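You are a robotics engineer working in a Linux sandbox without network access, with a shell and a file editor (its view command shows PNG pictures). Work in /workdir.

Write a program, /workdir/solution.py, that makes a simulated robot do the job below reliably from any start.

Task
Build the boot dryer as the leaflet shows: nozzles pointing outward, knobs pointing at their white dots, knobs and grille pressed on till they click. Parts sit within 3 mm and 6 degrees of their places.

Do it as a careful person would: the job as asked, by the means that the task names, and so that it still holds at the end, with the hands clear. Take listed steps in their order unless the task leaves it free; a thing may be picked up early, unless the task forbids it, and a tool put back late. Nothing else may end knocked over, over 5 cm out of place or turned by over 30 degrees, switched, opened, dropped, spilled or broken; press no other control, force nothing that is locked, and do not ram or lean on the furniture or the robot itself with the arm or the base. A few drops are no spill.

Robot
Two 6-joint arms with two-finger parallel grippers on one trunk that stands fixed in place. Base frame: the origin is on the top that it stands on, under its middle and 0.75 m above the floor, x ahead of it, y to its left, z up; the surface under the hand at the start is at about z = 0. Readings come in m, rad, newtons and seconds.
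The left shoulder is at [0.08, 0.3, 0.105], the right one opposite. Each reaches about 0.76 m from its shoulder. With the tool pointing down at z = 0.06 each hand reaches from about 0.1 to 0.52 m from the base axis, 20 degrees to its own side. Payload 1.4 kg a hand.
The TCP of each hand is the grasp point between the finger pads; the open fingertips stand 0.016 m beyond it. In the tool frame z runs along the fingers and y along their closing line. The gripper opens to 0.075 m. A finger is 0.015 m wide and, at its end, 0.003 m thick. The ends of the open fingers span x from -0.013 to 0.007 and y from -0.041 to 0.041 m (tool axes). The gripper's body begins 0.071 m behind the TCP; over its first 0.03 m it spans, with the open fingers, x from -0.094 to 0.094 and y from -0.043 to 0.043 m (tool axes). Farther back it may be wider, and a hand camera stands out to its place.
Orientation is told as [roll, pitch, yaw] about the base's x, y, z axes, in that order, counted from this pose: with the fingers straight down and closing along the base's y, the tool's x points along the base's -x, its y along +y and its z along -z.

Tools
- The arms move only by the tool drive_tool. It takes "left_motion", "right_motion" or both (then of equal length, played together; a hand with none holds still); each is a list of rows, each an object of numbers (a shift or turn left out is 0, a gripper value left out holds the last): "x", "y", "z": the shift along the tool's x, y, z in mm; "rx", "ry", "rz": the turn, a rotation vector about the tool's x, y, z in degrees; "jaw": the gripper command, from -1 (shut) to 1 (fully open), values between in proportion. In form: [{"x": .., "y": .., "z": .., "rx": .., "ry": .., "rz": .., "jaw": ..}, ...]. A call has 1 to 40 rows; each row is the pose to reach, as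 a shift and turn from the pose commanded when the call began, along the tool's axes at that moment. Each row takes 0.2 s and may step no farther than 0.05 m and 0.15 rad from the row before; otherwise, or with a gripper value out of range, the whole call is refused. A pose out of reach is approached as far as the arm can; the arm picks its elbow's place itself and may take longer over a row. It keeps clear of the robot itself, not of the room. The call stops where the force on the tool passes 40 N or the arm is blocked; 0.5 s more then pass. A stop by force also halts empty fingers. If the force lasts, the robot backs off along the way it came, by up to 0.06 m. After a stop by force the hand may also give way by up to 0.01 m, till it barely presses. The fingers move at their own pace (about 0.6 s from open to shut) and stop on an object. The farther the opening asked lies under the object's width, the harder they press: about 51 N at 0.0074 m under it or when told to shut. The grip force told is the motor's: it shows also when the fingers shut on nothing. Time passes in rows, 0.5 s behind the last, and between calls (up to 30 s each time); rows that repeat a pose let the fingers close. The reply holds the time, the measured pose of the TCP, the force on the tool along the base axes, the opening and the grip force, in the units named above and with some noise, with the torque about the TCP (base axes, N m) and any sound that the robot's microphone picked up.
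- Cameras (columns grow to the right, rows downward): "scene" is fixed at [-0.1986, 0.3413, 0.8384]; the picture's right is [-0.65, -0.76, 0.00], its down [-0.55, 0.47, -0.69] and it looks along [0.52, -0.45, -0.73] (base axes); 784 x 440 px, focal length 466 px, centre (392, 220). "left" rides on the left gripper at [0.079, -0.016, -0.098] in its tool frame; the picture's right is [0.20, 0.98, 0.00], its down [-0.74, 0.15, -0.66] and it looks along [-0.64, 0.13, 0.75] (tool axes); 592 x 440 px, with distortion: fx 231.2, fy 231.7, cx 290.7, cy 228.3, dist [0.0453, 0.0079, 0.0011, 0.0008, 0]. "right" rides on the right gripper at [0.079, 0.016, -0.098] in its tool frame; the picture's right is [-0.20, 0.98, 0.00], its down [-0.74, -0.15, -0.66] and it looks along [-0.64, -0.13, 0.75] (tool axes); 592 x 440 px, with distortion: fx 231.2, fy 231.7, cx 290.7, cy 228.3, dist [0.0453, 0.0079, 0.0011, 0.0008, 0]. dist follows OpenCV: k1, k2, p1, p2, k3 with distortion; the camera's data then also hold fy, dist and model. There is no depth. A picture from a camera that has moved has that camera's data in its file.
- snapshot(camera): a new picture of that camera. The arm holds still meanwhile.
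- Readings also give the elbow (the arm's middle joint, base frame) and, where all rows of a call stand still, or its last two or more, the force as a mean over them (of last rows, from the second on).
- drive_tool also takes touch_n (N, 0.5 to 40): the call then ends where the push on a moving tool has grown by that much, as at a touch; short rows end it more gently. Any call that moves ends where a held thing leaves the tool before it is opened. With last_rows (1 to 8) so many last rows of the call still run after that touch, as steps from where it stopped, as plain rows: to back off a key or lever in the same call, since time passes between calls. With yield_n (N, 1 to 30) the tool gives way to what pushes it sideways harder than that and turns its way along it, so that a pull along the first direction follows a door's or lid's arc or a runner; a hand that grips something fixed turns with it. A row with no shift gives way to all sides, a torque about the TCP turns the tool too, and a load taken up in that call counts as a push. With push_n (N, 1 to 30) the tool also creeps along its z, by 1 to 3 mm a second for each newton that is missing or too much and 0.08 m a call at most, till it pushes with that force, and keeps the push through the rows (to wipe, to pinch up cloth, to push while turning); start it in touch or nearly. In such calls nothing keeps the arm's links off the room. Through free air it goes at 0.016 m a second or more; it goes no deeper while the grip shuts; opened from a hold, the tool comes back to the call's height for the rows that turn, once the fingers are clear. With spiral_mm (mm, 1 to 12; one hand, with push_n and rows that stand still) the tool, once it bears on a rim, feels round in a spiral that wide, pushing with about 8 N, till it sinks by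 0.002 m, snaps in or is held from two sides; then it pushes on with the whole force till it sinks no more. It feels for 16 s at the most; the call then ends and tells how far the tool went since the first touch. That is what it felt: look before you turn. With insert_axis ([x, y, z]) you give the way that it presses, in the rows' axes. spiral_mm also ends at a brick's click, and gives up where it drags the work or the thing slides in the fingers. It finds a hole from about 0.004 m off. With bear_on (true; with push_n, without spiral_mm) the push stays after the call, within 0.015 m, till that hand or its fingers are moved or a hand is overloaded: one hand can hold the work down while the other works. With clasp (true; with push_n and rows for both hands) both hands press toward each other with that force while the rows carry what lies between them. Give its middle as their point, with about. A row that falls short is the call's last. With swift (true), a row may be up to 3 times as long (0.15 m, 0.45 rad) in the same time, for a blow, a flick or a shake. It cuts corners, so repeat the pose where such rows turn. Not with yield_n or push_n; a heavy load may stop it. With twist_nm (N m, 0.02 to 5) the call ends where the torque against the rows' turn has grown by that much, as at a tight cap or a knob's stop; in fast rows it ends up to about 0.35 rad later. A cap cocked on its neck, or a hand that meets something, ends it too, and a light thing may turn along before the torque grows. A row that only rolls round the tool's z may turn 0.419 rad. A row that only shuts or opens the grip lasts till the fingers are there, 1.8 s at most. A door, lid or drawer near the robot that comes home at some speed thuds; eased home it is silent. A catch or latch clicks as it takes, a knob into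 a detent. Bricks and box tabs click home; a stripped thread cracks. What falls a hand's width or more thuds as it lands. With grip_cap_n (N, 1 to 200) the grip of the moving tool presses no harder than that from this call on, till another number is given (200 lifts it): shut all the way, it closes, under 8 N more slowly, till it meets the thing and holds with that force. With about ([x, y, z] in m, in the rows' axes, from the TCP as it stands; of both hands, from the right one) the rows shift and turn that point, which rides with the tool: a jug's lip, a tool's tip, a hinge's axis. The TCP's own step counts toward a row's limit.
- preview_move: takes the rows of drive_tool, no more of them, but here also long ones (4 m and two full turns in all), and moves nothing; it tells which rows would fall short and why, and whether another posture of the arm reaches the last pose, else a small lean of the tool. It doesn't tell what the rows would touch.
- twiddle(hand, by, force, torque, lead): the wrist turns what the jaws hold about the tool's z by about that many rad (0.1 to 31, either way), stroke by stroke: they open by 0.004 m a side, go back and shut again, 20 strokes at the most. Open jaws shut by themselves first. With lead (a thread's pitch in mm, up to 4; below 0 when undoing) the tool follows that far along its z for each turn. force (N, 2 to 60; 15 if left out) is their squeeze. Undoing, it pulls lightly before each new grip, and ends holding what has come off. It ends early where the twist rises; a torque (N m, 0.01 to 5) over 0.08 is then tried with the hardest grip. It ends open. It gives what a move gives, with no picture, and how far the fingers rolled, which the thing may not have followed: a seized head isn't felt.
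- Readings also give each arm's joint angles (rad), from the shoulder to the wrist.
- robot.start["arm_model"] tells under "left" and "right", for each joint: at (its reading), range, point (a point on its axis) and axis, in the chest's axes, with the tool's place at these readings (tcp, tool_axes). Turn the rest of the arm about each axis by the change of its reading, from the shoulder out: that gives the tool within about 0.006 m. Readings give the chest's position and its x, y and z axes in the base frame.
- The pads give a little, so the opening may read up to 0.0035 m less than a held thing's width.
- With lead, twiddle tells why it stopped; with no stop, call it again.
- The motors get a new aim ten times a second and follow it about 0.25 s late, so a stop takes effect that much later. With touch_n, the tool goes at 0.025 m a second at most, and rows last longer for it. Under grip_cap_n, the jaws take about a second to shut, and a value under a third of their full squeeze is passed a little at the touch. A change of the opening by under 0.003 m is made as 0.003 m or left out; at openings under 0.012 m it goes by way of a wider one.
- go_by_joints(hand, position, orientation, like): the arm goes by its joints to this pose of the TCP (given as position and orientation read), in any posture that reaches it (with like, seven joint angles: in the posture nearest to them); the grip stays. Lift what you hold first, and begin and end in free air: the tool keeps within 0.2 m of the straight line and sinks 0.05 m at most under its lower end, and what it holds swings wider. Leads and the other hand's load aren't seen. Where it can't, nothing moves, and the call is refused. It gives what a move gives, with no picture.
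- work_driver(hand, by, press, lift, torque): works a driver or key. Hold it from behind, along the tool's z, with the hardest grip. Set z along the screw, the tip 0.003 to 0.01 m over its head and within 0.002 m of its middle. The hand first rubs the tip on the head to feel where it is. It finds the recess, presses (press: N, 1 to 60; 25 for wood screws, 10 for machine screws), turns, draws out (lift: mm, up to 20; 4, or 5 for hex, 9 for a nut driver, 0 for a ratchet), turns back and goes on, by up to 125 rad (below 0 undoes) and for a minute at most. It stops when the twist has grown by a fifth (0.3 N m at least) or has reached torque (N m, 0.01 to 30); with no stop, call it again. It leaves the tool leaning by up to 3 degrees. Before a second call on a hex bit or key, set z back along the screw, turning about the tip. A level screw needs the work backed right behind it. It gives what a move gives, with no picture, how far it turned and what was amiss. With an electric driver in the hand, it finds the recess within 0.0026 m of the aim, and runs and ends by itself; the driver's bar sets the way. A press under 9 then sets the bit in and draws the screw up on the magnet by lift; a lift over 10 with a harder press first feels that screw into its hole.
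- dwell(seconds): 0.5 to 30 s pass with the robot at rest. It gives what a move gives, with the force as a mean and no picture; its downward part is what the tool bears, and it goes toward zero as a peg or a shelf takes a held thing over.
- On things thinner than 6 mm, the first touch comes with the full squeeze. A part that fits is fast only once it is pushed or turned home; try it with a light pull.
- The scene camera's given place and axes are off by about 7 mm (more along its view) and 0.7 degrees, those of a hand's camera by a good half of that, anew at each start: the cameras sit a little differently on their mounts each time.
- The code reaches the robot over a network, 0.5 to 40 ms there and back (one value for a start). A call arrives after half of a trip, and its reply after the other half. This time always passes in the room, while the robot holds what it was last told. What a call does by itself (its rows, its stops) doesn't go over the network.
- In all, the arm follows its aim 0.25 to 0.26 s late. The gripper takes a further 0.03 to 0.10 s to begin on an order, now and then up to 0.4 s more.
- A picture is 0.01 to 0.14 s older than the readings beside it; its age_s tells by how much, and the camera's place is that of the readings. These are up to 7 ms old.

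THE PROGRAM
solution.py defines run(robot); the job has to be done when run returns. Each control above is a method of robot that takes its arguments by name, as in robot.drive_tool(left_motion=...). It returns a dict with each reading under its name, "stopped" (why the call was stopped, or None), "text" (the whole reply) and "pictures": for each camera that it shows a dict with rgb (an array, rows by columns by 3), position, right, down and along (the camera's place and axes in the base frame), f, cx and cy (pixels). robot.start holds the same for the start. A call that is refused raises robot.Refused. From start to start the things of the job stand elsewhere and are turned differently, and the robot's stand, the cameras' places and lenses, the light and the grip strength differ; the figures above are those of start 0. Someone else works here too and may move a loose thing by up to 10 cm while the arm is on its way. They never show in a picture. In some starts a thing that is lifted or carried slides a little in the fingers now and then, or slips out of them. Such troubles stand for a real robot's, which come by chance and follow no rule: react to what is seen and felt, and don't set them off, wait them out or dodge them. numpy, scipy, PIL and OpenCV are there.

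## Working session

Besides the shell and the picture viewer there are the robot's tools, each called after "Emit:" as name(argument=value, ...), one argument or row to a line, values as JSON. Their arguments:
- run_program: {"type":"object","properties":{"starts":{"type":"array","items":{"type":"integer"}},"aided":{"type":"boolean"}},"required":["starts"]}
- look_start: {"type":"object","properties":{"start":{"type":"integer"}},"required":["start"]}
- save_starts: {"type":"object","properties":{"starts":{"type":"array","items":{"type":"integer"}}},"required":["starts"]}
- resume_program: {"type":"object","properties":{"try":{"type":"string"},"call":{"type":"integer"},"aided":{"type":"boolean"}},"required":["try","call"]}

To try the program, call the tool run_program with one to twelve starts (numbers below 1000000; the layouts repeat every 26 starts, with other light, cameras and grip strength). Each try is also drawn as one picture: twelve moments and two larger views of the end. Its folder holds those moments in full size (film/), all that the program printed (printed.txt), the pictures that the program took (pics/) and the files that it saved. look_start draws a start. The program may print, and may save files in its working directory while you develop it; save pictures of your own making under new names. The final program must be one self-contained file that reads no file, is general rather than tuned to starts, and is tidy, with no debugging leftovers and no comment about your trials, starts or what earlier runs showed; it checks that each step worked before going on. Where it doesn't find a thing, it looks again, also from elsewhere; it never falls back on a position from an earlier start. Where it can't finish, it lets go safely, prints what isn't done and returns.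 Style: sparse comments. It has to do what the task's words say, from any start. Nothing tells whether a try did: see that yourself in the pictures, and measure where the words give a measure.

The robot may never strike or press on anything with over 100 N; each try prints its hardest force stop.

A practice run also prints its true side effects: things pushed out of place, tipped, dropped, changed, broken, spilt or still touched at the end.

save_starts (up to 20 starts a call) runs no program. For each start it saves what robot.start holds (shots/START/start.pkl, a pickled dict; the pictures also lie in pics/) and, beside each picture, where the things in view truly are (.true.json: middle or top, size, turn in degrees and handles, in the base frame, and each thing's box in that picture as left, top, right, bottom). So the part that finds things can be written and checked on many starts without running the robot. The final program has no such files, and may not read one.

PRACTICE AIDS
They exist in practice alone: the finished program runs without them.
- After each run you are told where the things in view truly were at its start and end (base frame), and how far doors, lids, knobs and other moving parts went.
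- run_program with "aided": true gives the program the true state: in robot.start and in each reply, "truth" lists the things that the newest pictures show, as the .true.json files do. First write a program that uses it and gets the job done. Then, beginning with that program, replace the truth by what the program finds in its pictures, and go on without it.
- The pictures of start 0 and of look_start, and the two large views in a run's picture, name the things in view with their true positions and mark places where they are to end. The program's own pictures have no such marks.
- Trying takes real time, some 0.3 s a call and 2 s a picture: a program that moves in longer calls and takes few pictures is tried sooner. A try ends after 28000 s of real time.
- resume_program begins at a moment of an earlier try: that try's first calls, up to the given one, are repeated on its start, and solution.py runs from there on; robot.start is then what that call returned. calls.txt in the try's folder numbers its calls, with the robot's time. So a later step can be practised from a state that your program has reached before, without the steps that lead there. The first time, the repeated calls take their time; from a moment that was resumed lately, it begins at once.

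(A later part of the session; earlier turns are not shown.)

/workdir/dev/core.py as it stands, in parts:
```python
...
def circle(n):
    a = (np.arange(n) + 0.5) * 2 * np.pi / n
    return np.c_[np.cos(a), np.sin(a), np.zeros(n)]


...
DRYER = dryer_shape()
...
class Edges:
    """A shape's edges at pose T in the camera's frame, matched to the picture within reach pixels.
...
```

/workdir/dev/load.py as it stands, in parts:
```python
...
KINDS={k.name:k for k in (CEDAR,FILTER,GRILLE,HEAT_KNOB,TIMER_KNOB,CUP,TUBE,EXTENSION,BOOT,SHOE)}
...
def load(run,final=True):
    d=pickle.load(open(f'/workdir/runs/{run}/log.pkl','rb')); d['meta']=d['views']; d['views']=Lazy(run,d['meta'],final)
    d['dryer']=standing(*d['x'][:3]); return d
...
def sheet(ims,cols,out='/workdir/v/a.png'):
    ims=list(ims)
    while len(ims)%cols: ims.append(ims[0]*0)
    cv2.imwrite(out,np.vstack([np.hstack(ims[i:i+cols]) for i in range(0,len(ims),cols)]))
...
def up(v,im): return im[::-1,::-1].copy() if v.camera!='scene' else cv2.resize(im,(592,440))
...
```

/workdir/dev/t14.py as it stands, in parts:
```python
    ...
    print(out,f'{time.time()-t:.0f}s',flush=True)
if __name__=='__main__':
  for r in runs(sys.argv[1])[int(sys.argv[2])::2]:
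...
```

Emit:
run_program(
  starts=[52,54,60,61,62,63,64,65,67,69],
)

```text
start 52: the program ran to its end; ended at 1462 s after 937 calls; force stops 0; side effects: none; picture: runs/020_start52/film.png
truly, at the start (base frame, m): boot dryer base middle [0.357, -0.229, 0.042], turned -88.0 degrees; dryer air filter middle [0.121, 0.026, 0.014], turned -130.0 degrees; cedar scent block middle [0.129, -0.259, 0.023], turned 92.0 degrees; drip cup middle [0.208, 0.218, 0.007], turned -92.0 degrees; long air tube middle [0.432, 0.205, 0.048], turned -117.0 degrees; shoe nozzle middle [0.421, -0.013, 0.04], turned 80.0 degrees; drip cup middle [0.269, -0.651, 0.007], turned 60.0 degrees; long air tube middle [0.409, -0.466, 0.048], turned -68.0 degrees; shoe nozzle middle [0.484, -0.498, 0.04], turned 174.0 degrees; drip cup middle [0.524, 0.064, 0.007], turned 167.0 degrees; long air tube middle [0.34, 0.131, 0.048], turned 154.0 degrees; short extension tube middle [0.572, 0.217, 0.036], turned -88.0 degrees; boot nozzle middle [0.244, 0.109, 0.048], turned -22.0 degrees; drip cup middle [0.09, -0.469, 0.007], turned -89.0 degrees; long air tube middle [0.567, -0.523, 0.048], turned -8.0 degrees; short extension tube middle [0.362, -0.571, 0.036], turned -125.0 degrees
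truly, at the end (base frame, m): boot dryer base middle [0.357, -0.229, 0.042], turned -88.0 degrees; cedar scent block middle [0.454, -0.227, 0.051], turned 92.0 degrees; drip cup middle [0.423, -0.143, 0.057], turned -91.0 degrees; long air tube middle [0.287, -0.147, 0.112], turned 155.0 degrees; shoe nozzle middle [0.421, -0.013, 0.04], turned 80.0 degrees; drip cup middle [0.429, -0.312, 0.057], turned 103.0 degrees; long air tube middle [0.428, -0.312, 0.111], turned -45.0 degrees; shoe nozzle middle [0.484, -0.498, 0.04], turned 174.0 degrees; drip cup middle [0.286, -0.146, 0.057], turned 169.0 degrees; long air tube middle [0.423, -0.142, 0.111], turned 155.0 degrees; short extension tube middle [0.422, -0.142, 0.175], turned -146.0 degrees; boot nozzle middle [0.233, -0.037, 0.016], turned -140.0 degrees; drip cup middle [0.293, -0.316, 0.057], turned -87.0 degrees; long air tube middle [0.292, -0.317, 0.112], turned -6.0 degrees; short extension tube middle [0.428, -0.312, 0.175], turned -148.0 degrees; boot nozzle middle [0.428, -0.326, 0.238], turned -87.0 degrees
truly, parts that move: small spray bottle trigger turns from 0 (shut) to 20 (open) degrees: -0 at the start, -0 to -0 on the way, -0 at the end
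Stopped because no boot nozzle is to be had
Not fitted: boot nozzle
Not fitted: shoe nozzle
Not fitted: shoe nozzle
215 pics 1440 s; 23 events: 160:jam filt|187:F ould come too near the robot@approach|306:nothome gril|309:held grille #53 True [ 1.2 -1.4  0.3 -5.7 -4.9 -0.2]|374:jam heat|386:jam heat|400:jam heat|427:unseen timer knob in approach #65|427:lose timer knob in approach|430:replan timer knob|561:jam drip|626:jam drip|984:held boot nozzle #140 True [-1.2 -3.5 
yaws [1.1, 0.7, 0.9]

start 54: the program ran to its end; ended at 504 s after 266 calls; force stops 0; side effects: none; picture: runs/020_start54/film.png
truly, at the start (base frame, m): boot dryer base middle [0.296, 0.05, 0.042], turned -89.0 degrees; dryer air filter middle [0.159, 0.329, 0.014], turned -90.0 degrees; cedar scent block middle [0.104, -0.173, 0.023], turned -80.0 degrees; drip cup middle [0.478, 0.534, 0.007], turned 2.0 degrees; long air tube middle [0.427, 0.367, 0.048], turned 64.0 degrees; shoe nozzle middle [0.35, 0.427, 0.04], turned -9.0 degrees; drip cup middle [0.15, -0.295, 0.007], turned 89.0 degrees; long air tube middle [0.422, -0.398, 0.048], turned 127.0 degrees; shoe nozzle middle [0.397, -0.144, 0.04], turned -57.0 degrees; drip cup middle [0.077, 0.553, 0.007], turned -93.0 degrees; long air tube middle [0.41, 0.292, 0.048], turned 167.0 degrees; short extension tube middle [0.315, 0.529, 0.036], turned -167.0 degrees; boot nozzle middle [0.195, 0.421, 0.048], turned 25.0 degrees; drip cup middle [0.192, -0.39, 0.007], turned -28.0 degrees; long air tube middle [0.325, -0.201, 0.048], turned 98.0 degrees; short extension tube middle [0.306, -0.269, 0.036], turned 18.0 degrees
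truly, at the end (base frame, m): boot dryer base middle [0.296, 0.05, 0.042], turned -89.0 degrees; dryer air filter middle [0.326, 0.05, 0.052], turned -89.0 degrees; cedar scent block middle [0.159, -0.161, 0.018], turned -145.0 degrees; drip cup middle [0.478, 0.534, 0.007], turned 2.0 degrees; long air tube middle [0.427, 0.367, 0.048], turned 64.0 degrees; shoe nozzle middle [0.35, 0.427, 0.04], turned -9.0 degrees; drip cup middle [0.15, -0.295, 0.007], turned 89.0 degrees; long air tube middle [0.422, -0.398, 0.048], turned 127.0 degrees; shoe nozzle middle [0.397, -0.144, 0.04], turned -57.0 degrees; drip cup middle [0.077, 0.553, 0.007], turned -93.0 degrees; long air tube middle [0.41, 0.292, 0.048], turned 167.0 degrees; short extension tube middle [0.317, 0.534, 0.036], turned -164.0 degrees; boot nozzle middle [0.323, 0.502, 0.02], turned 110.0 degrees; long air tube middle [0.325, -0.201, 0.048], turned 98.0 degrees; short extension tube middle [0.322, -0.299, 0.036], turned 2.0 degrees; boot nozzle middle [0.461, -0.305, 0.048], turned 79.0 degrees
Stopped because no cedar block is to be had
Not fitted: cedar block
Not fitted: grille
Not fitted: heat knob
Not fitted: timer knob
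Not fitted: drip cup
Not fitted: drip cup
Not fitted: drip cup
Not fitted: drip cup
Not fitted: air tube
Not fitted: air tube
Not fitted: air tube
Not fitted: air tube
Not fitted: extension
Not fitted: extension
Not fitted: boot nozzle
Not fitted: boot nozzle
Not fitted: shoe nozzle
Not fitted: shoe nozzle
87 pics 405 s; 9 events: 148:STOP stopped in row 16 (left hand): the held thing left the tool; the commanded pose is now the measured |148:lose cedar block in feel|148:F k slipped out of the fingers@go|170:unseen cedar block in approach #36|170:lose cedar block in approach|171:replan cedar block|283:held filter #54 True [ 2.8 -0.4 -2.3 -0.1 -0.8  0.3]|3
yaws []

start 60: the program ran to its end; ended at 1398 s after 913 calls; force stops 0; side effects: none; picture: runs/020_start60/film.png
truly, at the start (base frame, m): boot dryer base middle [0.299, -0.206, 0.042], turned -85.0 degrees; dryer air filter middle [0.091, -0.024, 0.014], turned 148.0 degrees; cedar scent block middle [0.47, -0.614, 0.023], turned -139.0 degrees; drip cup middle [0.213, 0.104, 0.007], turned 71.0 degrees; long air tube middle [0.291, 0.177, 0.048], turned -165.0 degrees; shoe nozzle middle [0.449, 0.047, 0.04], turned -5.0 degrees; drip cup middle [0.118, -0.524, 0.007], turned -71.0 degrees; long air tube middle [0.49, -0.53, 0.048], turned -78.0 degrees; shoe nozzle middle [0.327, -0.446, 0.04], turned -165.0 degrees; drip cup middle [0.333, 0.287, 0.007], turned 109.0 degrees; long air tube middle [0.439, -0.017, 0.048], turned 123.0 degrees; short extension tube middle [0.527, 0.103, 0.036], turned -98.0 degrees; boot nozzle middle [0.397, 0.155, 0.048], turned -7.0 degrees; drip cup middle [0.264, -0.662, 0.007], turned -38.0 degrees; long air tube middle [0.615, -0.528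, 0.048], turned 114.0 degrees; short extension tube middle [0.314, -0.536, 0.036], turned -126.0 degrees
truly, at the end (base frame, m): boot dryer base middle [0.299, -0.206, 0.042], turned -85.0 degrees; cedar scent block middle [0.395, -0.198, 0.051], turned -85.0 degrees; drip cup middle [0.374, -0.285, 0.057], turned 137.0 degrees; long air tube middle [0.224, -0.127, 0.112], turned 129.0 degrees; shoe nozzle middle [0.449, 0.047, 0.04], turned -5.0 degrees; drip cup middle [0.239, -0.297, 0.057], turned -67.0 degrees; long air tube middle [0.284, -0.165, 0.075], turned 173.0 degrees; shoe nozzle middle [0.327, -0.446, 0.04], turned -165.0 degrees; drip cup middle [0.224, -0.127, 0.057], turned -37.0 degrees; long air tube middle [0.375, -0.285, 0.111], turned 127.0 degrees; short extension tube middle [0.294, -0.272, 0.069], turned -11.0 degrees; boot nozzle middle [0.376, -0.299, 0.238], turned -86.0 degrees; drip cup middle [0.36, -0.116, 0.057], turned 36.0 degrees; long air tube middle [0.239, -0.297, 0.112], turned 169.0 degrees; short extension tube middle [0.375, -0.286, 0.175], turned -138.0 degrees; boot nozzle middle [0.484, -0.74, 0.016], turned 9.0 degrees
Stopped because no boot nozzle is to be had
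Not fitted: boot nozzle
Not fitted: shoe nozzle
Not fitted: shoe nozzle
183 pics 1684 s; 24 events: 162:jam ceda|257:jam gril|460:lose extension in review|460:replan drip cup|885:off boot z-0 a19|933:held boot nozzle #138 True [-0.3 -0.2  3.  -0.1 -0.6 -0.6]|942:held boot nozzle #139 True [10.7 -4.5 -1.4 -5.4 -9.2  0.5]|964:jam boot|984:jam boot|999:jam boot|1020:nothome boot|1023:unseen extension in goal #142|1044:jam boot|10
yaws [0.4, 0.7, -1.1]

start 61: the program ran to its end; ended at 1110 s after 809 calls; force stops 0; side effects: none; picture: runs/020_start61/film.png
truly, at the start (base frame, m): boot dryer base middle [0.304, -0.211, 0.042], turned -90.0 degrees; dryer air filter middle [0.024, 0.123, 0.014], turned -138.0 degrees; cedar scent block middle [0.488, -0.474, 0.023], turned 33.0 degrees; drip cup middle [0.266, 0.018, 0.007], turned 158.0 degrees; long air tube middle [0.472, -0.273, 0.048], turned 56.0 degrees; shoe nozzle middle [0.333, 0.119, 0.04], turned -7.0 degrees; drip cup middle [0.11, -0.511, 0.007], turned -73.0 degrees; long air tube middle [0.625, -0.501, 0.048], turned -95.0 degrees; shoe nozzle middle [0.377, -0.568, 0.04], turned 73.0 degrees; drip cup middle [0.183, 0.139, 0.007], turned 13.0 degrees; long air tube middle [0.295, 0.2, 0.048], turned -101.0 degrees; short extension tube middle [0.516, 0.089, 0.036], turned 123.0 degrees; boot nozzle middle [0.418, 0.207, 0.048], turned -24.0 degrees; drip cup middle [0.239, -0.523, 0.007], turned 93.0 degrees; long air tube middle [0.486, -0.533, 0.048], turned -84.0 degrees; short extension tube middle [0.33, -0.428, 0.036], turned 91.0 degrees
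truly, at the end (base frame, m): boot dryer base middle [0.304, -0.211, 0.042], turned -90.0 degrees; cedar scent block middle [0.401, -0.212, 0.051], turned 90.0 degrees; drip cup middle [0.235, -0.296, 0.057], turned 159.0 degrees; long air tube middle [0.235, -0.295, 0.111], turned 49.0 degrees; shoe nozzle middle [0.235, -0.307, 0.179], turned -91.0 degrees; drip cup middle [0.372, -0.127, 0.057], turned -33.0 degrees; long air tube middle [0.371, -0.296, 0.111], turned -58.0 degrees; shoe nozzle middle [0.236, -0.115, 0.179], turned 90.0 degrees; drip cup middle [0.237, -0.126, 0.057], turned 13.0 degrees; long air tube middle [0.236, -0.126, 0.111], turned 158.0 degrees; short extension tube middle [0.372, -0.127, 0.175], turned 63.0 degrees; boot nozzle middle [0.372, -0.113, 0.238], turned 91.0 degrees; drip cup middle [0.371, -0.297, 0.057], turned 93.0 degrees; long air tube middle [0.372, -0.127, 0.111], turned -84.0 degrees; short extension tube middle [0.371, -0.296, 0.175], turned 84.0 degrees; boot nozzle middle [0.37, -0.31, 0.238], turned -91.0 degrees
164 pics 1282 s; 6 events: 280:jam heat|296:jam heat|309:jam heat|824:off boot z-1 a70|850:held boot nozzle #128 True [-4.4 -3.8 -0.2 -1.9  1.8 -1.4]|992:off shoe z-2 a31
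yaws [-1.9, 0.7, 1.4, -0.7, 1.0, -0.8]

start 62: the program ran to its end; ended at 1173 s after 800 calls; force stops 0; side effects: none; picture: runs/020_start62/film.png
truly, at the start (base frame, m): boot dryer base middle [0.271, -0.092, 0.042], turned -80.0 degrees; dryer air filter middle [0.165, 0.309, 0.014], turned -19.0 degrees; cedar scent block middle [0.251, -0.544, 0.023], turned -145.0 degrees; drip cup middle [0.302, 0.212, 0.007], turned 83.0 degrees; long air tube middle [0.651, 0.194, 0.048], turned -133.0 degrees; shoe nozzle middle [0.284, 0.118, 0.04], turned -180.0 degrees; drip cup middle [0.132, -0.432, 0.007], turned 84.0 degrees; long air tube middle [0.475, -0.006, 0.048], turned -118.0 degrees; shoe nozzle middle [0.328, -0.428, 0.04], turned 46.0 degrees; drip cup middle [0.456, 0.219, 0.007], turned -126.0 degrees; long air tube middle [0.546, 0.235, 0.048], turned -174.0 degrees; short extension tube middle [0.666, 0.269, 0.036], turned -43.0 degrees; boot nozzle middle [0.291, 0.358, 0.048], turned 13.0 degrees; drip cup middle [0.472, -0.542, 0.007], turned -19.0 degrees; long air tube middle [0.594, -0.37, 0.048], turned -111.0 degrees; short extension tube middle [0.426, -0.443, 0.036], turned 114.0 degrees
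truly, at the end (base frame, m): boot dryer base middle [0.271, -0.092, 0.042], turned -80.0 degrees; cedar scent block middle [0.365, -0.075, 0.051], turned -80.0 degrees; drip cup middle [0.323, 0.003, 0.057], turned 63.0 degrees; long air tube middle [0.219, -0.188, 0.111], turned 156.0 degrees; shoe nozzle middle [0.221, -0.199, 0.179], turned -82.0 degrees; drip cup middle [0.352, -0.164, 0.057], turned 173.0 degrees; long air tube middle [0.189, -0.021, 0.111], turned -108.0 degrees; shoe nozzle middle [0.187, -0.01, 0.179], turned 99.0 degrees; drip cup middle [0.189, -0.021, 0.057], turned -116.0 degrees; long air tube middle [0.323, 0.004, 0.111], turned -165.0 degrees; short extension tube middle [0.322, 0.004, 0.175], turned -134.0 degrees; boot nozzle middle [0.355, -0.178, 0.238], turned -82.0 degrees; drip cup middle [0.218, -0.188, 0.057], turned 24.0 degrees; long air tube middle [0.352, -0.164, 0.111], turned -101.0 degrees; short extension tube middle [0.353, -0.165, 0.175], turned 95.0 degrees; boot nozzle middle [0.321, 0.018, 0.238], turned 99.0 degrees
170 pics 1183 s; 5 events: 550:unseen drip cup in approach #86|550:lose drip cup in approach|553:replan drip cup|850:F  not get round the extension@g|975:held boot nozzle #144 True [ 3.  -1.7 -1.6 -1.2 -3.6  1.2]
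yaws [1.9, -0.6, -0.8, -2.7, -2.3, -1.4]

start 63: the program ran to its end; ended at 461 s after 240 calls; force stops 0; side effects: bd cedar on the floor; picture: runs/020_start63/film.png
truly, at the start (base frame, m): boot dryer base middle [0.258, -0.041, 0.042], turned -94.0 degrees; dryer air filter middle [0.416, 0.186, 0.014], turned -160.0 degrees; cedar scent block middle [-0.006, -0.358, 0.023], turned 88.0 degrees; drip cup middle [0.566, 0.258, 0.007], turned -123.0 degrees; long air tube middle [0.429, 0.046, 0.048], turned 75.0 degrees; shoe nozzle middle [0.215, 0.175, 0.04], turned -58.0 degrees; drip cup middle [0.176, -0.427, 0.007], turned -170.0 degrees; long air tube middle [0.53, -0.413, 0.048], turned -138.0 degrees; shoe nozzle middle [0.272, -0.384, 0.04], turned -12.0 degrees; drip cup middle [-0.009, 0.132, 0.007], turned 113.0 degrees; long air tube middle [0.367, 0.321, 0.048], turned -33.0 degrees; short extension tube middle [0.146, 0.34, 0.036], turned -59.0 degrees; boot nozzle middle [0.243, 0.273, 0.048], turned -157.0 degrees; drip cup middle [0.362, -0.501, 0.007], turned -42.0 degrees; long air tube middle [0.441, -0.357, 0.048], turned 62.0 degrees; short extension tube middle [0.452, -0.434, 0.036], turned -8.0 degrees
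truly, at the end (base frame, m): boot dryer base middle [0.258, -0.041, 0.042], turned -94.0 degrees; dryer air filter middle [0.288, -0.043, 0.052], turned 86.0 degrees; cedar scent block middle [-0.18, -0.271, -0.743], turned 58.0 degrees; drip cup middle [0.566, 0.258, 0.007], turned -123.0 degrees; long air tube middle [0.429, 0.046, 0.048], turned 75.0 degrees; shoe nozzle middle [0.215, 0.175, 0.04], turned -58.0 degrees; drip cup middle [0.176, -0.427, 0.007], turned -170.0 degrees; long air tube middle [0.53, -0.413, 0.048], turned -138.0 degrees; shoe nozzle middle [0.272, -0.384, 0.04], turned -12.0 degrees; drip cup middle [-0.009, 0.132, 0.007], turned 113.0 degrees; long air tube middle [0.367, 0.321, 0.048], turned -33.0 degrees; short extension tube middle [0.146, 0.34, 0.036], turned -59.0 degrees; boot nozzle middle [0.243, 0.273, 0.048], turned -157.0 degrees; drip cup middle [0.362, -0.501, 0.007], turned -42.0 degrees; long air tube middle [0.441, -0.357, 0.048], turned 62.0 degrees; short extension tube middle [0.452, -0.434, 0.036], turned -8.0 degrees
Stopped because no cedar block is to be had
Not fitted: cedar block
Not fitted: grille
Not fitted: heat knob
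Not fitted: timer knob
Not fitted: drip cup
Not fitted: drip cup
Not fitted: drip cup
Not fitted: drip cup
Not fitted: air tube
Not fitted: air tube
Not fitted: air tube
Not fitted: air tube
Not fitted: extension
Not fitted: extension
Not fitted: boot nozzle
Not fitted: boot nozzle
Not fitted: shoe nozzle
Not fitted: shoe nozzle
85 pics 413 s; 9 events: 172:F ould come too near the robot@approach|178:replan cedar block|184:F ould come too near the robot@approach|191:F ould come too near the robot@approach|197:F ould come too near the robot@approach|225:F ot get round the cedar block@g|246:unseen cedar block in approach #47|246:lose cedar block in approach|247:replan cedar block
yaws []

start 64: the program ran to its end; ended at 1298 s after 918 calls; force stops 0; side effects: none; picture: runs/020_start64/film.png
truly, at the start (base frame, m): boot dryer base middle [0.301, -0.188, 0.042], turned -96.0 degrees; dryer air filter middle [0.162, 0.02, 0.014], turned 40.0 degrees; cedar scent block middle [0.417, -0.65, 0.023], turned 20.0 degrees; drip cup middle [0.618, 0.076, 0.007], turned 154.0 degrees; long air tube middle [0.452, 0.129, 0.048], turned -57.0 degrees; shoe nozzle middle [0.333, 0.102, 0.04], turned -135.0 degrees; drip cup middle [0.141, -0.492, 0.007], turned -74.0 degrees; long air tube middle [0.483, -0.16, 0.048], turned -93.0 degrees; shoe nozzle middle [0.339, -0.513, 0.04], turned 176.0 degrees; drip cup middle [0.129, 0.201, 0.007], turned 89.0 degrees; long air tube middle [0.238, 0.058, 0.048], turned -39.0 degrees; short extension tube middle [0.536, 0.068, 0.036], turned 118.0 degrees; boot nozzle middle [0.357, 0.217, 0.048], turned -126.0 degrees; drip cup middle [0.189, -0.638, 0.007], turned -154.0 degrees; long air tube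 middle [0.643, -0.551, 0.048], turned 13.0 degrees; short extension tube middle [0.347, -0.569, 0.036], turned -92.0 degrees
truly, at the end (base frame, m): boot dryer base middle [0.301, -0.188, 0.042], turned -96.0 degrees; cedar scent block middle [0.397, -0.198, 0.051], turned 84.0 degrees; drip cup middle [0.377, -0.11, 0.057], turned 123.0 degrees; long air tube middle [0.243, -0.095, 0.111], turned 177.0 degrees; shoe nozzle middle [0.223, -0.275, 0.179], turned -97.0 degrees; drip cup middle [0.224, -0.264, 0.057], turned -80.0 degrees; long air tube middle [0.223, -0.264, 0.111], turned -107.0 degrees; shoe nozzle middle [0.244, -0.084, 0.179], turned 84.0 degrees; drip cup middle [0.243, -0.096, 0.057], turned -77.0 degrees; long air tube middle [0.378, -0.111, 0.111], turned -21.0 degrees; short extension tube middle [0.378, -0.11, 0.175], turned 40.0 degrees; boot nozzle middle [0.38, -0.096, 0.238], turned 84.0 degrees; drip cup middle [0.359, -0.279, 0.057], turned -121.0 degrees; long air tube middle [0.359, -0.28, 0.111], turned 5.0 degrees; short extension tube middle [0.359, -0.279, 0.175], turned -10.0 degrees; boot nozzle middle [0.358, -0.293, 0.238], turned -97.0 degrees
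truly, parts that move: small spray bottle trigger turns from 0 (shut) to 20 (open) degrees: -0 at the start, -0 to -0 on the way, -0 at the end
182 pics 1452 s; 15 events: 188:jam filt|287:jam heat|303:jam heat|312:jam heat|504:unseen drip cup in approach #79|540:lose extension in watch|589:jam air |712:F d not get round the air tube@g|839:jam exte|904:off boot z0 a28|928:F ot get round the boot nozzle@g|951:held boot nozzle #138 True [ 0.9  2.   6.2 -2.1  1.8 -0.8]|962:nothome boot|1118:off shoe 
yaws [-0.4, -0.8, 0.4, -0.7, 0.7, -0.4]

start 65: the program ran to its end; ended at 2114 s after 1296 calls; force stops 0; side effects: none; picture: runs/020_start65/film.png
truly, at the start (base frame, m): boot dryer base middle [0.29, -0.218, 0.042], turned -99.0 degrees; dryer air filter middle [0.256, 0.007, 0.014], turned 82.0 degrees; cedar scent block middle [0.543, -0.532, 0.023], turned 89.0 degrees; drip cup middle [0.381, 0.135, 0.007], turned -91.0 degrees; long air tube middle [0.48, -0.075, 0.048], turned 11.0 degrees; shoe nozzle middle [0.467, 0.063, 0.04], turned 16.0 degrees; drip cup middle [0.122, -0.577, 0.007], turned -15.0 degrees; long air tube middle [0.478, -0.322, 0.048], turned -56.0 degrees; shoe nozzle middle [0.422, -0.503, 0.04], turned -166.0 degrees; drip cup middle [0.247, 0.113, 0.007], turned -59.0 degrees; long air tube middle [0.304, 0.205, 0.048], turned 164.0 degrees; short extension tube middle [0.154, 0.232, 0.036], turned -35.0 degrees; boot nozzle middle [0.478, 0.148, 0.048], turned 179.0 degrees; drip cup middle [0.191, -0.711, 0.007], turned -92.0 degrees; long air tube middle [0.387, -0.662, 0.048], turned 90.0 degrees; short extension tube middle [0.625, -0.576, 0.036], turned -122.0 degrees
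truly, at the end (base frame, m): boot dryer base middle [0.29, -0.218, 0.042], turned -99.0 degrees; dryer air filter middle [0.32, -0.224, 0.052], turned 81.0 degrees; cedar scent block middle [0.543, -0.532, 0.023], turned 89.0 degrees; drip cup middle [0.381, 0.135, 0.007], turned -91.0 degrees; long air tube middle [0.48, -0.075, 0.048], turned 11.0 degrees; shoe nozzle middle [0.467, 0.063, 0.04], turned 16.0 degrees; drip cup middle [0.122, -0.577, 0.007], turned -15.0 degrees; long air tube middle [0.478, -0.322, 0.048], turned -56.0 degrees; shoe nozzle middle [0.422, -0.503, 0.04], turned -166.0 degrees; drip cup middle [0.247, 0.113, 0.007], turned -59.0 degrees; long air tube middle [0.304, 0.205, 0.048], turned 164.0 degrees; short extension tube middle [0.154, 0.232, 0.036], turned -35.0 degrees; boot nozzle middle [0.478, 0.148, 0.048], turned 179.0 degrees; drip cup middle [0.191, -0.711, 0.007], turned -92.0 degrees; long air tube middle [0.387, -0.662, 0.048], turned 90.0 degrees; short extension tube middle [0.625, -0.576, 0.036], turned -122.0 degrees
Stopped because no cedar block is to be had
Not fitted: cedar block
Not fitted: grille
Not fitted: heat knob
Not fitted: timer knob
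Not fitted: drip cup
Not fitted: drip cup
Not fitted: drip cup
Not fitted: drip cup
Not fitted: air tube
Not fitted: air tube
Not fitted: air tube
Not fitted: air tube
Not fitted: extension
Not fitted: extension
Not fitted: boot nozzle
Not fitted: boot nozzle
Not fitted: shoe nozzle
Not fitted: shoe nozzle
466 pics 1757 s; 178 events: 235:lose filter in grasp|235:F he grip on the filter missed@g|264:replan cedar block|266:replan cedar block|270:unseen cedar block in approach #60|270:lose cedar block in approach|271:replan cedar block|282:unseen cedar block in approach #65|282:lose cedar block in approach|284:replan cedar block|297:unseen cedar block in approa
yaws []

start 67: the program ran to its end; ended at 2533 s after 1446 calls; force stops 0; side effects: none; picture: runs/020_start67/film.png
truly, at the start (base frame, m): boot dryer base middle [0.246, -0.007, 0.042], turned -84.0 degrees; dryer air filter middle [0.441, 0.292, 0.014], turned -62.0 degrees; cedar scent block middle [-0.017, -0.281, 0.023], turned 131.0 degrees; drip cup middle [-0.051, 0.192, 0.007], turned -34.0 degrees; long air tube middle [0.512, 0.261, 0.048], turned -12.0 degrees; shoe nozzle middle [0.265, 0.329, 0.04], turned 83.0 degrees; drip cup middle [0.376, -0.313, 0.007], turned -93.0 degrees; long air tube middle [0.359, -0.198, 0.048], turned 105.0 degrees; drip cup middle [0.133, 0.399, 0.007], turned 91.0 degrees; long air tube middle [0.346, 0.201, 0.048], turned -35.0 degrees; short extension tube middle [0.149, 0.312, 0.036], turned -124.0 degrees; boot nozzle middle [0.405, 0.439, 0.048], turned 36.0 degrees; drip cup middle [0.251, -0.44, 0.007], turned 91.0 degrees; long air tube middle [0.477, -0.329, 0.048], turned 132.0 degrees; short extension tube middle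 [0.187, -0.262, 0.036], turned 166.0 degrees; boot nozzle middle [0.128, -0.466, 0.048], turned 173.0 degrees
truly, at the end (base frame, m): boot dryer base middle [0.246, -0.007, 0.042], turned -84.0 degrees; cedar scent block middle [0.342, 0.002, 0.051], turned 95.0 degrees; drip cup middle [0.17, 0.071, 0.057], turned 41.0 degrees; long air tube middle [0.186, -0.098, 0.112], turned -7.0 degrees; shoe nozzle middle [0.263, 0.283, 0.021], turned 115.0 degrees; drip cup middle [0.321, -0.085, 0.057], turned -78.0 degrees; long air tube middle [0.17, 0.071, 0.111], turned 112.0 degrees; shoe nozzle middle [0.168, 0.082, 0.179], turned 96.0 degrees; drip cup middle [0.305, 0.084, 0.057], turned 97.0 degrees; long air tube middle [0.305, 0.084, 0.111], turned -30.0 degrees; short extension tube middle [0.305, 0.084, 0.175], turned -169.0 degrees; boot nozzle middle [0.304, 0.098, 0.238], turned 95.0 degrees; drip cup middle [0.186, -0.098, 0.057], turned 176.0 degrees; long air tube middle [0.321, -0.085, 0.111], turned 138.0 degrees; short extension tube middle [0.321, -0.085, 0.175], turned -128.0 degrees; boot nozzle middle [0.322, -0.099, 0.238], turned -84.0 degrees
Stopped because the hand would come too near the robot
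Not fitted: shoe nozzle
456 pics 2267 s; 180 events: 140:F the arm was held up@approach|150:F the arm was held up@approach|171:held cedar block #32 True [-1.3 -0.5 -1.  -0.4  8.8 -0.1]|179:held cedar block #33 True [-0.6  0.3  3.5 -0.  -6.6  0.9]|317:jam gril|818:F ould come too near the robot@approach|827:F ould come too near the robot@approach|836:F ould come too near the robot@
yaws [1.7, 0.4, -0.2, 1.3, 0.1]

start 69: the program ran to its end; ended at 1508 s after 1071 calls; force stops 0; side effects: none; picture: runs/020_start69/film.png
truly, at the start (base frame, m): boot dryer base middle [0.287, -0.252, 0.042], turned -81.0 degrees; dryer air filter middle [0.054, -0.127, 0.014], turned -50.0 degrees; cedar scent block middle [0.434, -0.695, 0.023], turned -40.0 degrees; drip cup middle [0.352, 0.218, 0.007], turned -134.0 degrees; long air tube middle [0.195, 0.058, 0.048], turned -97.0 degrees; shoe nozzle middle [0.421, 0.021, 0.04], turned -107.0 degrees; drip cup middle [0.608, -0.576, 0.007], turned 4.0 degrees; long air tube middle [0.473, -0.495, 0.048], turned 67.0 degrees; shoe nozzle middle [0.366, -0.472, 0.04], turned -6.0 degrees; drip cup middle [0.458, 0.254, 0.007], turned -73.0 degrees; long air tube middle [0.389, 0.096, 0.048], turned -174.0 degrees; short extension tube middle [0.436, -0.057, 0.036], turned -79.0 degrees; boot nozzle middle [0.254, 0.193, 0.048], turned 96.0 degrees; drip cup middle [0.304, -0.708, 0.007], turned 52.0 degrees; long air tube middle [0.255, -0.526, 0.048], turned 56.0 degrees; short extension tube middle [0.468, -0.392, 0.036], turned 84.0 degrees
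truly, at the end (base frame, m): boot dryer base middle [0.287, -0.252, 0.042], turned -81.0 degrees; cedar scent block middle [0.382, -0.236, 0.051], turned 98.0 degrees; drip cup middle [0.207, -0.178, 0.057], turned 134.0 degrees; long air tube middle [0.367, -0.325, 0.111], turned -88.0 degrees; shoe nozzle middle [0.234, -0.357, 0.179], turned -82.0 degrees; drip cup middle [0.232, -0.346, 0.057], turned 73.0 degrees; long air tube middle [0.233, -0.347, 0.111], turned 75.0 degrees; shoe nozzle middle [0.205, -0.167, 0.179], turned 99.0 degrees; drip cup middle [0.341, -0.157, 0.057], turned -155.0 degrees; long air tube middle [0.341, -0.157, 0.111], turned -166.0 degrees; short extension tube middle [0.34, -0.157, 0.175], turned -141.0 degrees; boot nozzle middle [0.368, -0.339, 0.238], turned -82.0 degrees; drip cup middle [0.367, -0.325, 0.057], turned -119.0 degrees; long air tube middle [0.207, -0.178, 0.111], turned 65.0 degrees; short extension tube middle [0.367, -0.325, 0.175], turned 133.0 degrees; boot nozzle middle [0.338, -0.142, 0.238], turned 99.0 degrees
202 pics 1660 s; 30 events: 128:F the arm was held up@approach|131:replan cedar block|152:F ot get round the cedar block@g|159:F the arm was held up@approach|227:F ot get round the cedar block@g|231:replan cedar block|232:replan cedar block|252:F ot get round the cedar block@g|256:replan cedar block|273:F ot get round the cedar block@g|318:jam filt|334:jam
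yaws [0.9, 0.1, 0.7, -1.1, 0.0, -0.3]
```

```bash
cd /workdir/runs; for s in 52 54 60 61 62 63 64 69; do echo "== $s"; grep '^!!' 020_start$s/debug.txt | cut -c4-110 | tr '\n' '|' | cut -c1-2200; echo; done
```

```text
== 52
160:jam filt|187:F ould come too near the robot@approach|306:nothome gril|309:held grille #53 True [ 1.2 -1.4  0.3 -5.7 -4.9 -0.2]|374:jam heat|386:jam heat|400:jam heat|427:unseen timer knob in approach #65|427:lose timer knob in approach|430:replan timer knob|561:jam drip|626:jam drip|984:held boot nozzle #140 True [-1.2 -3.5  1.7 -3.4 -0.5  6.3]|987:STOP stopped in row 8 (right hand): the held thing left the tool; the commanded pose is now the measure|987:lose boot nozzle in feel|987:F e slipped out of the fingers@go|1129:off boot z-1 a-40|1151:held boot nozzle #164 True [ 1.1  3.1  7.3 -1.2  0.5 -0.4]|1165:STOP stopped in row 27 (right hand): the arm was blocked; the commanded pose is now the measured one|1166:nothome boot|1232:unseen boot nozzle in approach #177|1232:lose boot nozzle in approach|1233:replan boot nozzle|

== 54
148:STOP stopped in row 16 (left hand): the held thing left the tool; the commanded pose is now the measure|148:lose cedar block in feel|148:F k slipped out of the fingers@go|170:unseen cedar block in approach #36|170:lose cedar block in approach|171:replan cedar block|283:held filter #54 True [ 2.8 -0.4 -2.3 -0.1 -0.8  0.3]|338:jam filt|350:jam filt|

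== 60
162:jam ceda|257:jam gril|460:lose extension in review|460:replan drip cup|885:off boot z-0 a19|933:held boot nozzle #138 True [-0.3 -0.2  3.  -0.1 -0.6 -0.6]|942:held boot nozzle #139 True [10.7 -4.5 -1.4 -5.4 -9.2  0.5]|964:jam boot|984:jam boot|999:jam boot|1020:nothome boot|1023:unseen extension in goal #142|1044:jam boot|1057:jam boot|1071:jam boot|1083:jam boot|1085:unseen extension in goal #143|1102:jam boot|1116:jam boot|1125:jam boot|1138:jam boot|1140:F e boot nozzle does not go on@carry|1162:unseen boot nozzle in put_down #145|1162:lose boot nozzle in put_down|

== 61
280:jam heat|296:jam heat|309:jam heat|824:off boot z-1 a70|850:held boot nozzle #128 True [-4.4 -3.8 -0.2 -1.9  1.8 -1.4]|992:off shoe z-2 a31|

== 62
550:unseen drip cup in approach #86|550:lose drip cup in approach|553:replan drip cup|850:F  not get round the extension@g|975:held boot nozzle #144 True [ 3.  -1.7 -1.6 -1.2 -3.6  1.2]|

== 63
172:F ould come too near the robot@approach|178:replan cedar block|184:F ould come too near the robot@approach|191:F ould come too near the robot@approach|197:F ould come too near the robot@approach|225:F ot get round the cedar block@g|246:unseen cedar block in approach #47|246:lose cedar block in approach|247:replan cedar block|

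== 64
188:jam filt|287:jam heat|303:jam heat|312:jam heat|504:unseen drip cup in approach #79|540:lose extension in watch|589:jam air |712:F d not get round the air tube@g|839:jam exte|904:off boot z0 a28|928:F ot get round the boot nozzle@g|951:held boot nozzle #138 True [ 0.9  2.   6.2 -2.1  1.8 -0.8]|962:nothome boot|1118:off shoe z-0 a-39|1226:F ot get round the shoe nozzle@g|

== 69
128:F the arm was held up@approach|131:replan cedar block|152:F ot get round the cedar block@g|159:F the arm was held up@approach|227:F ot get round the cedar block@g|231:replan cedar block|232:replan cedar block|252:F ot get round the cedar block@g|256:replan cedar block|273:F ot get round the cedar block@g|318:jam filt|334:jam filt|348:jam filt|363:jam filt|378:jam filt|393:jam filt|406:jam filt|440:F the arm was held up@approach|502:F did not get round the grille@g|627:unseen timer knob in inspect #90|1008:F  not get round the extension@g|1017:F the arm was held up@approach|1057:F the arm was held up@approach|1227:held shoe nozzle #173 True [-1.1 -0.2  1.6  1.5 -3.8 -1.4]|1247:nothome shoe|1265:nothome shoe|1282:nothome shoe|1298:jam shoe|1316:nothome shoe|1319:F e shoe nozzle does not go on@carry|
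```

```bash
cd /workdir/runs; awk '/^9[0-9][0-9]s CARRY boot/{f=1} f' 020_start52/debug.txt | grep -v "settle\|sight" | cut -c1-170 | head -90
```

```text
960s CARRY boot nozzle right place from [231. 113.] to [ 68. -85.] yaw -90 tilt 60 w 36 score 56 keep 17 wall 962
    measure 138 approach boot nozzle [-1.4 -0.9 -0.1  0.   0.   0.2] 0.8 82
    measure 139 approach boot nozzle [ 0.2  0.3  0.3 -0.   0.1 -0. ] 0.81 82
    grasp gap 0.7 force 50.9
    held 140 True [-1.2 -3.5  1.7 -3.4 -0.5  6.3] 0.73 56
!! 984:held boot nozzle #140 True [-1.2 -3.5  1.7 -3.4 -0.5  6.3]
!! 987:STOP stopped in row 8 (right hand): the held thing left the tool; the commanded pose is now the measured 
      text ['stopped in row 8 (right hand): the held thing left the tool; the commanded pose is now the measured one']
!! 987:lose boot nozzle in feel
!! 987:F e slipped out of the fingers@go
1001s detect: missing ['boot nozzle'] doubtful 16619 [('shoe nozzle', [420.0, -25.0], 0), ('shoe nozzle', [496.0, -499.0], 0), ('boot nozzle', [373.0, -738.0], 0)]
1019s detect: missing ['boot nozzle'] doubtful 4651 [('shoe nozzle', [420.0, -25.0], 0), ('shoe nozzle', [496.0, -499.0], 0), ('boot nozzle', [373.0, -738.0], 0)]
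1038s detect: missing ['boot nozzle'] doubtful 3033 [('shoe nozzle', [420.0, -25.0], 0), ('shoe nozzle', [496.0, -499.0], 0), ('boot nozzle', [373.0, -738.0], 0)]
1059s detect: missing ['boot nozzle'] doubtful 1588 [('shoe nozzle', [420.0, -25.0], 0), ('shoe nozzle', [496.0, -499.0], 0), ('boot nozzle', [373.0, -738.0], 0)]
1079s detect: missing ['boot nozzle'] doubtful 1571 [('shoe nozzle', [420.0, -25.0], 0), ('shoe nozzle', [496.0, -499.0], 0), ('boot nozzle', [373.0, -738.0], 0)]
1079s CARRY boot nozzle right place from [ 373. -738.] to [ 68. -85.] yaw -130 tilt 54 w 36 score 74 keep 17 wall 1062
    measure 156 approach boot nozzle [-1.8  2.  -1.4 -0.  -0.1 -2.6] 0.82 85
    measure 157 approach boot nozzle [ 0.1 -0.2  0.2  0.  -0.  -0. ] 0.85 83
    grasp gap 0.5 force 50.9
    held 158 True [-0.2  0.3  0.  -0.1 -0.   0.5] 0.76 46
    held 159 True [-0.3 -0.1 -0.  -0.   0.2  0. ] 0.61 46
    measure 159 goal extension [-0.9  0.9 -0.4 -0.3  0.   0. ] 0.66 78
    enter True miss [ -0.6   0.6 -11. ]
      press 5 [-0.2  0.1 -0.4] z 190.0 F [0.4, -0.4, 7.3] False
    home True miss [0.7 0.1 0.1]
    measure 160 inspect boot nozzle [-1.7  0.3 -1.1 -0.1 -0.1  0.2] 0.78 48
    inspect boot nozzle [ -1.1   1.3  -1.1  -0.1  -0.  -39.8] sound False
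!! 1129:off boot z-1 a-40
1129s CARRY boot nozzle right reseat from [ 431. -312.] to [ 68. -85.] yaw -90 tilt 72 w 38 score 308 keep 17 wall 1125
    measure 162 approach boot nozzle [ 1.  -0.2  0.5  0.   0.  -0. ] 0.88 60
    measure 163 approach boot nozzle [-0.5 -0.3 -0.3  0.1 -0.2 -0. ] 0.85 72
    grasp gap 0.2 force 50.0
    held 164 True [ 1.1  3.1  7.3 -1.2  0.5 -0.4] 0.43 37
!! 1151:held boot nozzle #164 True [ 1.1  3.1  7.3 -1.2  0.5 -0.4]
      press 5 [ 0.8  0.2 -0. ] z 195.9 F [0.9, 0.6, 7.3] True
!! 1165:STOP stopped in row 27 (right hand): the arm was blocked; the commanded pose is now the measured one
      text ['stopped in row 27 (right hand): the arm was blocked; the commanded pose is now the measured one']
      press 15 [-0.4  1.  -0.8] z 195.1 F [-0.9, 0.1, 2.4] True
    home False miss [-0.7 -0.6 -4.3]
!! 1166:nothome boot
    measure 165 inspect boot nozzle [-0.3  0.7 -0.4  0.  -0.   0.9] 0.89 61
    inspect boot nozzle [-0.3  0.7 -0.4  0.  -0.   0.9] sound True
1215s detect: missing [] doubtful 3240 [('shoe nozzle', [420.0, -25.0], 0), ('shoe nozzle', [496.0, -499.0], 0), ('boot nozzle', [239.0, -30.0], 0)]
1215s CARRY boot nozzle left relay from [239. -30.] to [262.  17.] yaw 70 tilt -18 w 38 score 60 keep 17 wall 1274
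    measure 177 approach boot nozzle NONE 0.26 51
!! 1232:unseen boot nozzle in approach #177
!! 1232:lose boot nozzle in approach
!! 1233:replan boot nozzle
1250s detect: missing ['boot nozzle'] doubtful 19189 [('shoe nozzle', [420.0, -25.0], 0), ('shoe nozzle', [496.0, -499.0], 0)]
1268s detect: missing ['boot nozzle'] doubtful 5492 [('shoe nozzle', [420.0, -25.0], 0), ('shoe nozzle', [496.0, -499.0], 0)]
1286s detect: missing ['boot nozzle'] doubtful 2890 [('shoe nozzle', [420.0, -25.0], 0), ('shoe nozzle', [496.0, -499.0], 0)]
1306s detect: missing ['boot nozzle'] doubtful 2374 [('shoe nozzle', [420.0, -25.0], 0), ('shoe nozzle', [496.0, -499.0], 0)]
1327s detect: missing ['boot nozzle'] doubtful 1835 [('shoe nozzle', [420.0, -25.0], 0), ('shoe nozzle', [496.0, -499.0], 0)]
1373s detect: missing ['boot nozzle'] doubtful 2513 [('shoe nozzle', [420.0, -25.0], 0), ('shoe nozzle', [496.0, -499.0], 0)]
1394s detect: missing ['boot nozzle'] doubtful 2073 [('shoe nozzle', [420.0, -25.0], 0), ('shoe nozzle', [496.0, -499.0], 0)]
1418s detect: missing ['boot nozzle'] doubtful 1520 [('shoe nozzle', [420.0, -25.0], 0), ('shoe nozzle', [496.0, -499.0], 0)]
1434s detect: missing ['boot nozzle'] doubtful 1208 [('shoe nozzle', [420.0, -25.0], 0), ('shoe nozzle', [496.0, -499.0], 0)]
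1456s detect: missing ['boot nozzle'] doubtful 1154 [('shoe nozzle', [420.0, -25.0], 0), ('shoe nozzle', [496.0, -499.0], 0)]
```

```bash
cd /workdir/runs; for s in 54 60; do echo == $s; grep -v "settle\|sight" 020_start$s/debug.txt | cut -c1-150 | awk -v s=$s '(s==54 && /CARRY cedar/){f=1} (s==60 && /^9[0-9][0-9]s CARRY boot/){f=1} f' | head -34; done; ls 020_start54 020_start54/film; grep -n "left the tool" -B3 -A1 020_start54/calls.txt | cut -c1-200 | head
```

```text
== 54
112s CARRY cedar block left place from [ 100. -171.] to [97.  0.] yaw -90 tilt 30 w 40 score 71 keep 17 wall 115
    measure 30 approach cedar block [-0.6  1.5  1.5  0.   0.   3. ] 0.58 50
    measure 30 review timer knob [ 0.9 -2.2 -0.3 -0.  -0.   2.1] 0.71 35
    measure 31 approach cedar block [-0.1 -0.1 -1.3  0.   0.   0.3] 0.55 70
    grasp gap 0.0 force 52.3
    held 32 True [ 0.2  1.6 -0.3  1.1  0.6 -0.4] 0.78 55
!! 148:STOP stopped in row 16 (left hand): the held thing left the tool; the commanded pose is now the measured 
      text ['heard: thud', 'stopped in row 16 (left hand): the held thing left the tool; the commanded pose is now the measured one']
!! 148:lose cedar block in feel
!! 148:F k slipped out of the fingers@go
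160s detect: missing [] doubtful 14004 [('air tube', [410.0, 293.0], 0), ('shoe nozzle', [341.0, 431.0], 0), ('timer knob', [180.0, -157.0], 0), ('boo
160s CARRY cedar block left place from [ 152. -163.] to [97.  0.] yaw -90 tilt 30 w 40 score 79 keep 17 wall 148
    measure 36 approach cedar block NONE 0.25 31
!! 170:unseen cedar block in approach #36
!! 170:lose cedar block in approach
!! 171:replan cedar block
181s detect: missing ['cedar block'] doubtful 17905 [('air tube', [410.0, 293.0], 0), ('shoe nozzle', [341.0, 431.0], 0), ('timer knob', [180.0, -157.
200s detect: missing ['cedar block'] doubtful 7589 [('air tube', [410.0, 293.0], 0), ('shoe nozzle', [341.0, 431.0], 0), ('timer knob', [180.0, -157.0
219s detect: missing ['cedar block'] doubtful 4053 [('air tube', [410.0, 293.0], 0), ('shoe nozzle', [341.0, 431.0], 0), ('timer knob', [180.0, -157.0
238s detect: missing ['cedar block'] doubtful 2007 [('air tube', [410.0, 293.0], 0), ('shoe nozzle', [341.0, 431.0], 0), ('timer knob', [180.0, -157.0
259s detect: missing ['cedar block'] doubtful 1566 [('air tube', [410.0, 293.0], 0), ('shoe nozzle', [341.0, 431.0], 0), ('timer knob', [180.0, -157.0
259s CARRY filter left relay from [159. 330.] to [216. 319.] yaw 106 tilt -6 w 48 score 26 keep 17 wall 219
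    measure 52 approach filter [-2.1 -0.2  1.8 -0.   0.   0.7] 0.83 121
    measure 52 review boot nozzle [ 0.4  0.6  1.6 -0.   0.  -0.1] 0.58 81
    measure 53 approach filter [-0.2  0.7  0.5 -0.   0.1  0.1] 0.81 119
      text ['heard: thud']
    grasp gap -1.2 force 52.3
    held 54 True [ 2.8 -0.4 -2.3 -0.1 -0.8  0.3] 0.73 98
!! 283:held filter #54 True [ 2.8 -0.4 -2.3 -0.1 -0.8  0.3]
    held 55 True [ 0.3 -0.1  0.4 -0.2 -0.5 -0.2] 0.86 98
      press 4 [-0.4 -0.6 -0.9] z 15.9 F [-1.5, -1.3, 7.2] False
    measure 56 put_down filter [-1.4  0.8  1.7 -0.1  0.  -1.4] 0.89 121
298s CARRY filter left place from [216. 318.] to [30.  0.] yaw -90 tilt 6 w 6 score 83 keep 17 wall 251
    measure 58 approach filter [ 0.9 -1.   0.4 -0.  -0.   0.1] 0.79 119
== 60
913s CARRY boot nozzle right place from [ 351. -717.] to [68. 85.] yaw 90 tilt 60 w 36 score 56 keep 17 wall 937
    measure 136 approach boot nozzle [-0.6 -1.  -0.9 -0.   0.  -0.1] 0.86 81
    measure 137 approach boot nozzle [ 0.5  0.4 -0.  -0.   0.  -0.2] 0.88 81
    grasp gap 0.8 force 49.8
    held 138 True [-0.3 -0.2  3.  -0.1 -0.6 -0.6] 0.4 45
!! 933:held boot nozzle #138 True [-0.3 -0.2  3.  -0.1 -0.6 -0.6]
    held 139 True [10.7 -4.5 -1.4 -5.4 -9.2  0.5] 0.39 48
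!! 942:held boot nozzle #139 True [10.7 -4.5 -1.4 -5.4 -9.2  0.5]
    measure 139 goal extension [-0.1 -0.7 -0.3 -0.   0.2  0. ] 0.78 82
    held 140 True [ 0.4 -0.5  0.7 -0.3 -1.  -0.7] 0.45 50
    measure 140 goal extension [-0.3 -0.5 -0.4  0.   0.2 -0. ] 0.75 74
      press 8 [ 0.4  0.7 -0. ] z 212.6 F [-0.5, -0.2, 10.1] False
    enter False miss [ -3.3  -2.7 -22.3]
!! 964:jam boot
    held 141 True [-0.1  0.1  1.7  0.3  0.9  0.5] 0.44 49
    measure 141 goal extension [-0.6 -1.5 -0.7  0.   0.2 -0. ] 0.75 81
      press 8 [ 0.2  1.  -0.2] z 214.2 F [-0.9, -0.6, 9.1] False
    enter False miss [ -4.1  -2.9 -23.9]
!! 984:jam boot
      press 8 [ 0.2  1.  -0.3] z 213.9 F [0.1, -0.4, 9.8] False
    enter False miss [ -4.9  -3.6 -22.8]
!! 999:jam boot
    enter True miss [ -1.2  -0.3 -13.3]
      press 5 [ 1.5  0.6 -1.4] z 200.3 F [0.0, -0.2, 5.3] False
      press 15 [ 1.7  3.2 -3. ] z 197.3 F [0.9, 1.6, 14.3] False
    home False miss [-9.9 -7.1 -6.7]
!! 1020:nothome boot
    held 142 True [0. 0. 0. 0. 0. 0.] 0.44 49
    measure 142 goal extension NONE 0.17 87
!! 1023:unseen extension in goal #142
      press 8 [ 1.1  0.8 -0.2] z 213.6 F [-0.4, 0.8, 8.8] False
    enter False miss [ -7.5  -4.  -23.6]
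!! 1044:jam boot
      press 8 [0.  1.7 0.2] z 212.8 F [1.0, 0.5, 10.1] False
020_start54:
calls.txt
debug.txt
film
film.png
log.pkl
pics
printed.txt
solution.py
v

020_start54/film:
00_0s.png
01_27s.png
02_52s.png
03_77s.png
04_106s.png
05_137s.png
06_165s.png
07_205s.png
08_259s.png
09_334s.png
10_413s.png
11_504s.png
```

```bash
cd /workdir/dev; cat > sv.py <<'E'
from load import *
# sv.py run n n n ... : whole views with their notes drawn
def whole(v,draw=True):
    im=(255*(v.rgb[...,::-1]/255.)**0.75).astype('u1').copy()
    for name,T,who,sh in v.notes if draw else ():
        shape=DRYER if name=='dryer' else KINDS[name].shape
        if name=='dryer': continue
        e=Edges(v,shape,T,2)
        for p,o,wt in zip(e.uv,e.offset,e.weight): cv2.circle(im,(int(p[0]*4),int(p[1]*4)),3,(0,255,0) if abs(o)<0.8 and wt>0.3 else (0,0,255),-1,cv2.LINE_AA,2)
    im=up(v,im); cv2.putText(im,f'#{v.n}',(3,16),0,0.6,(0,255,255),2); return im
if __name__=='__main__':
    ims=[]
    for a in sys.argv[1:]:
        if '_' in a: d=load(a,False)
        else: ims.append(cv2.resize(whole(d['views'][int(a)]),None,fx=0.85,fy=0.85,interpolation=cv2.INTER_AREA))
    sheet(ims,3)
E
python3 sv.py 020_start52 139 140 142 020_start54 31 32 36 020_start60 138 139 140
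```

```text
(no output)
```

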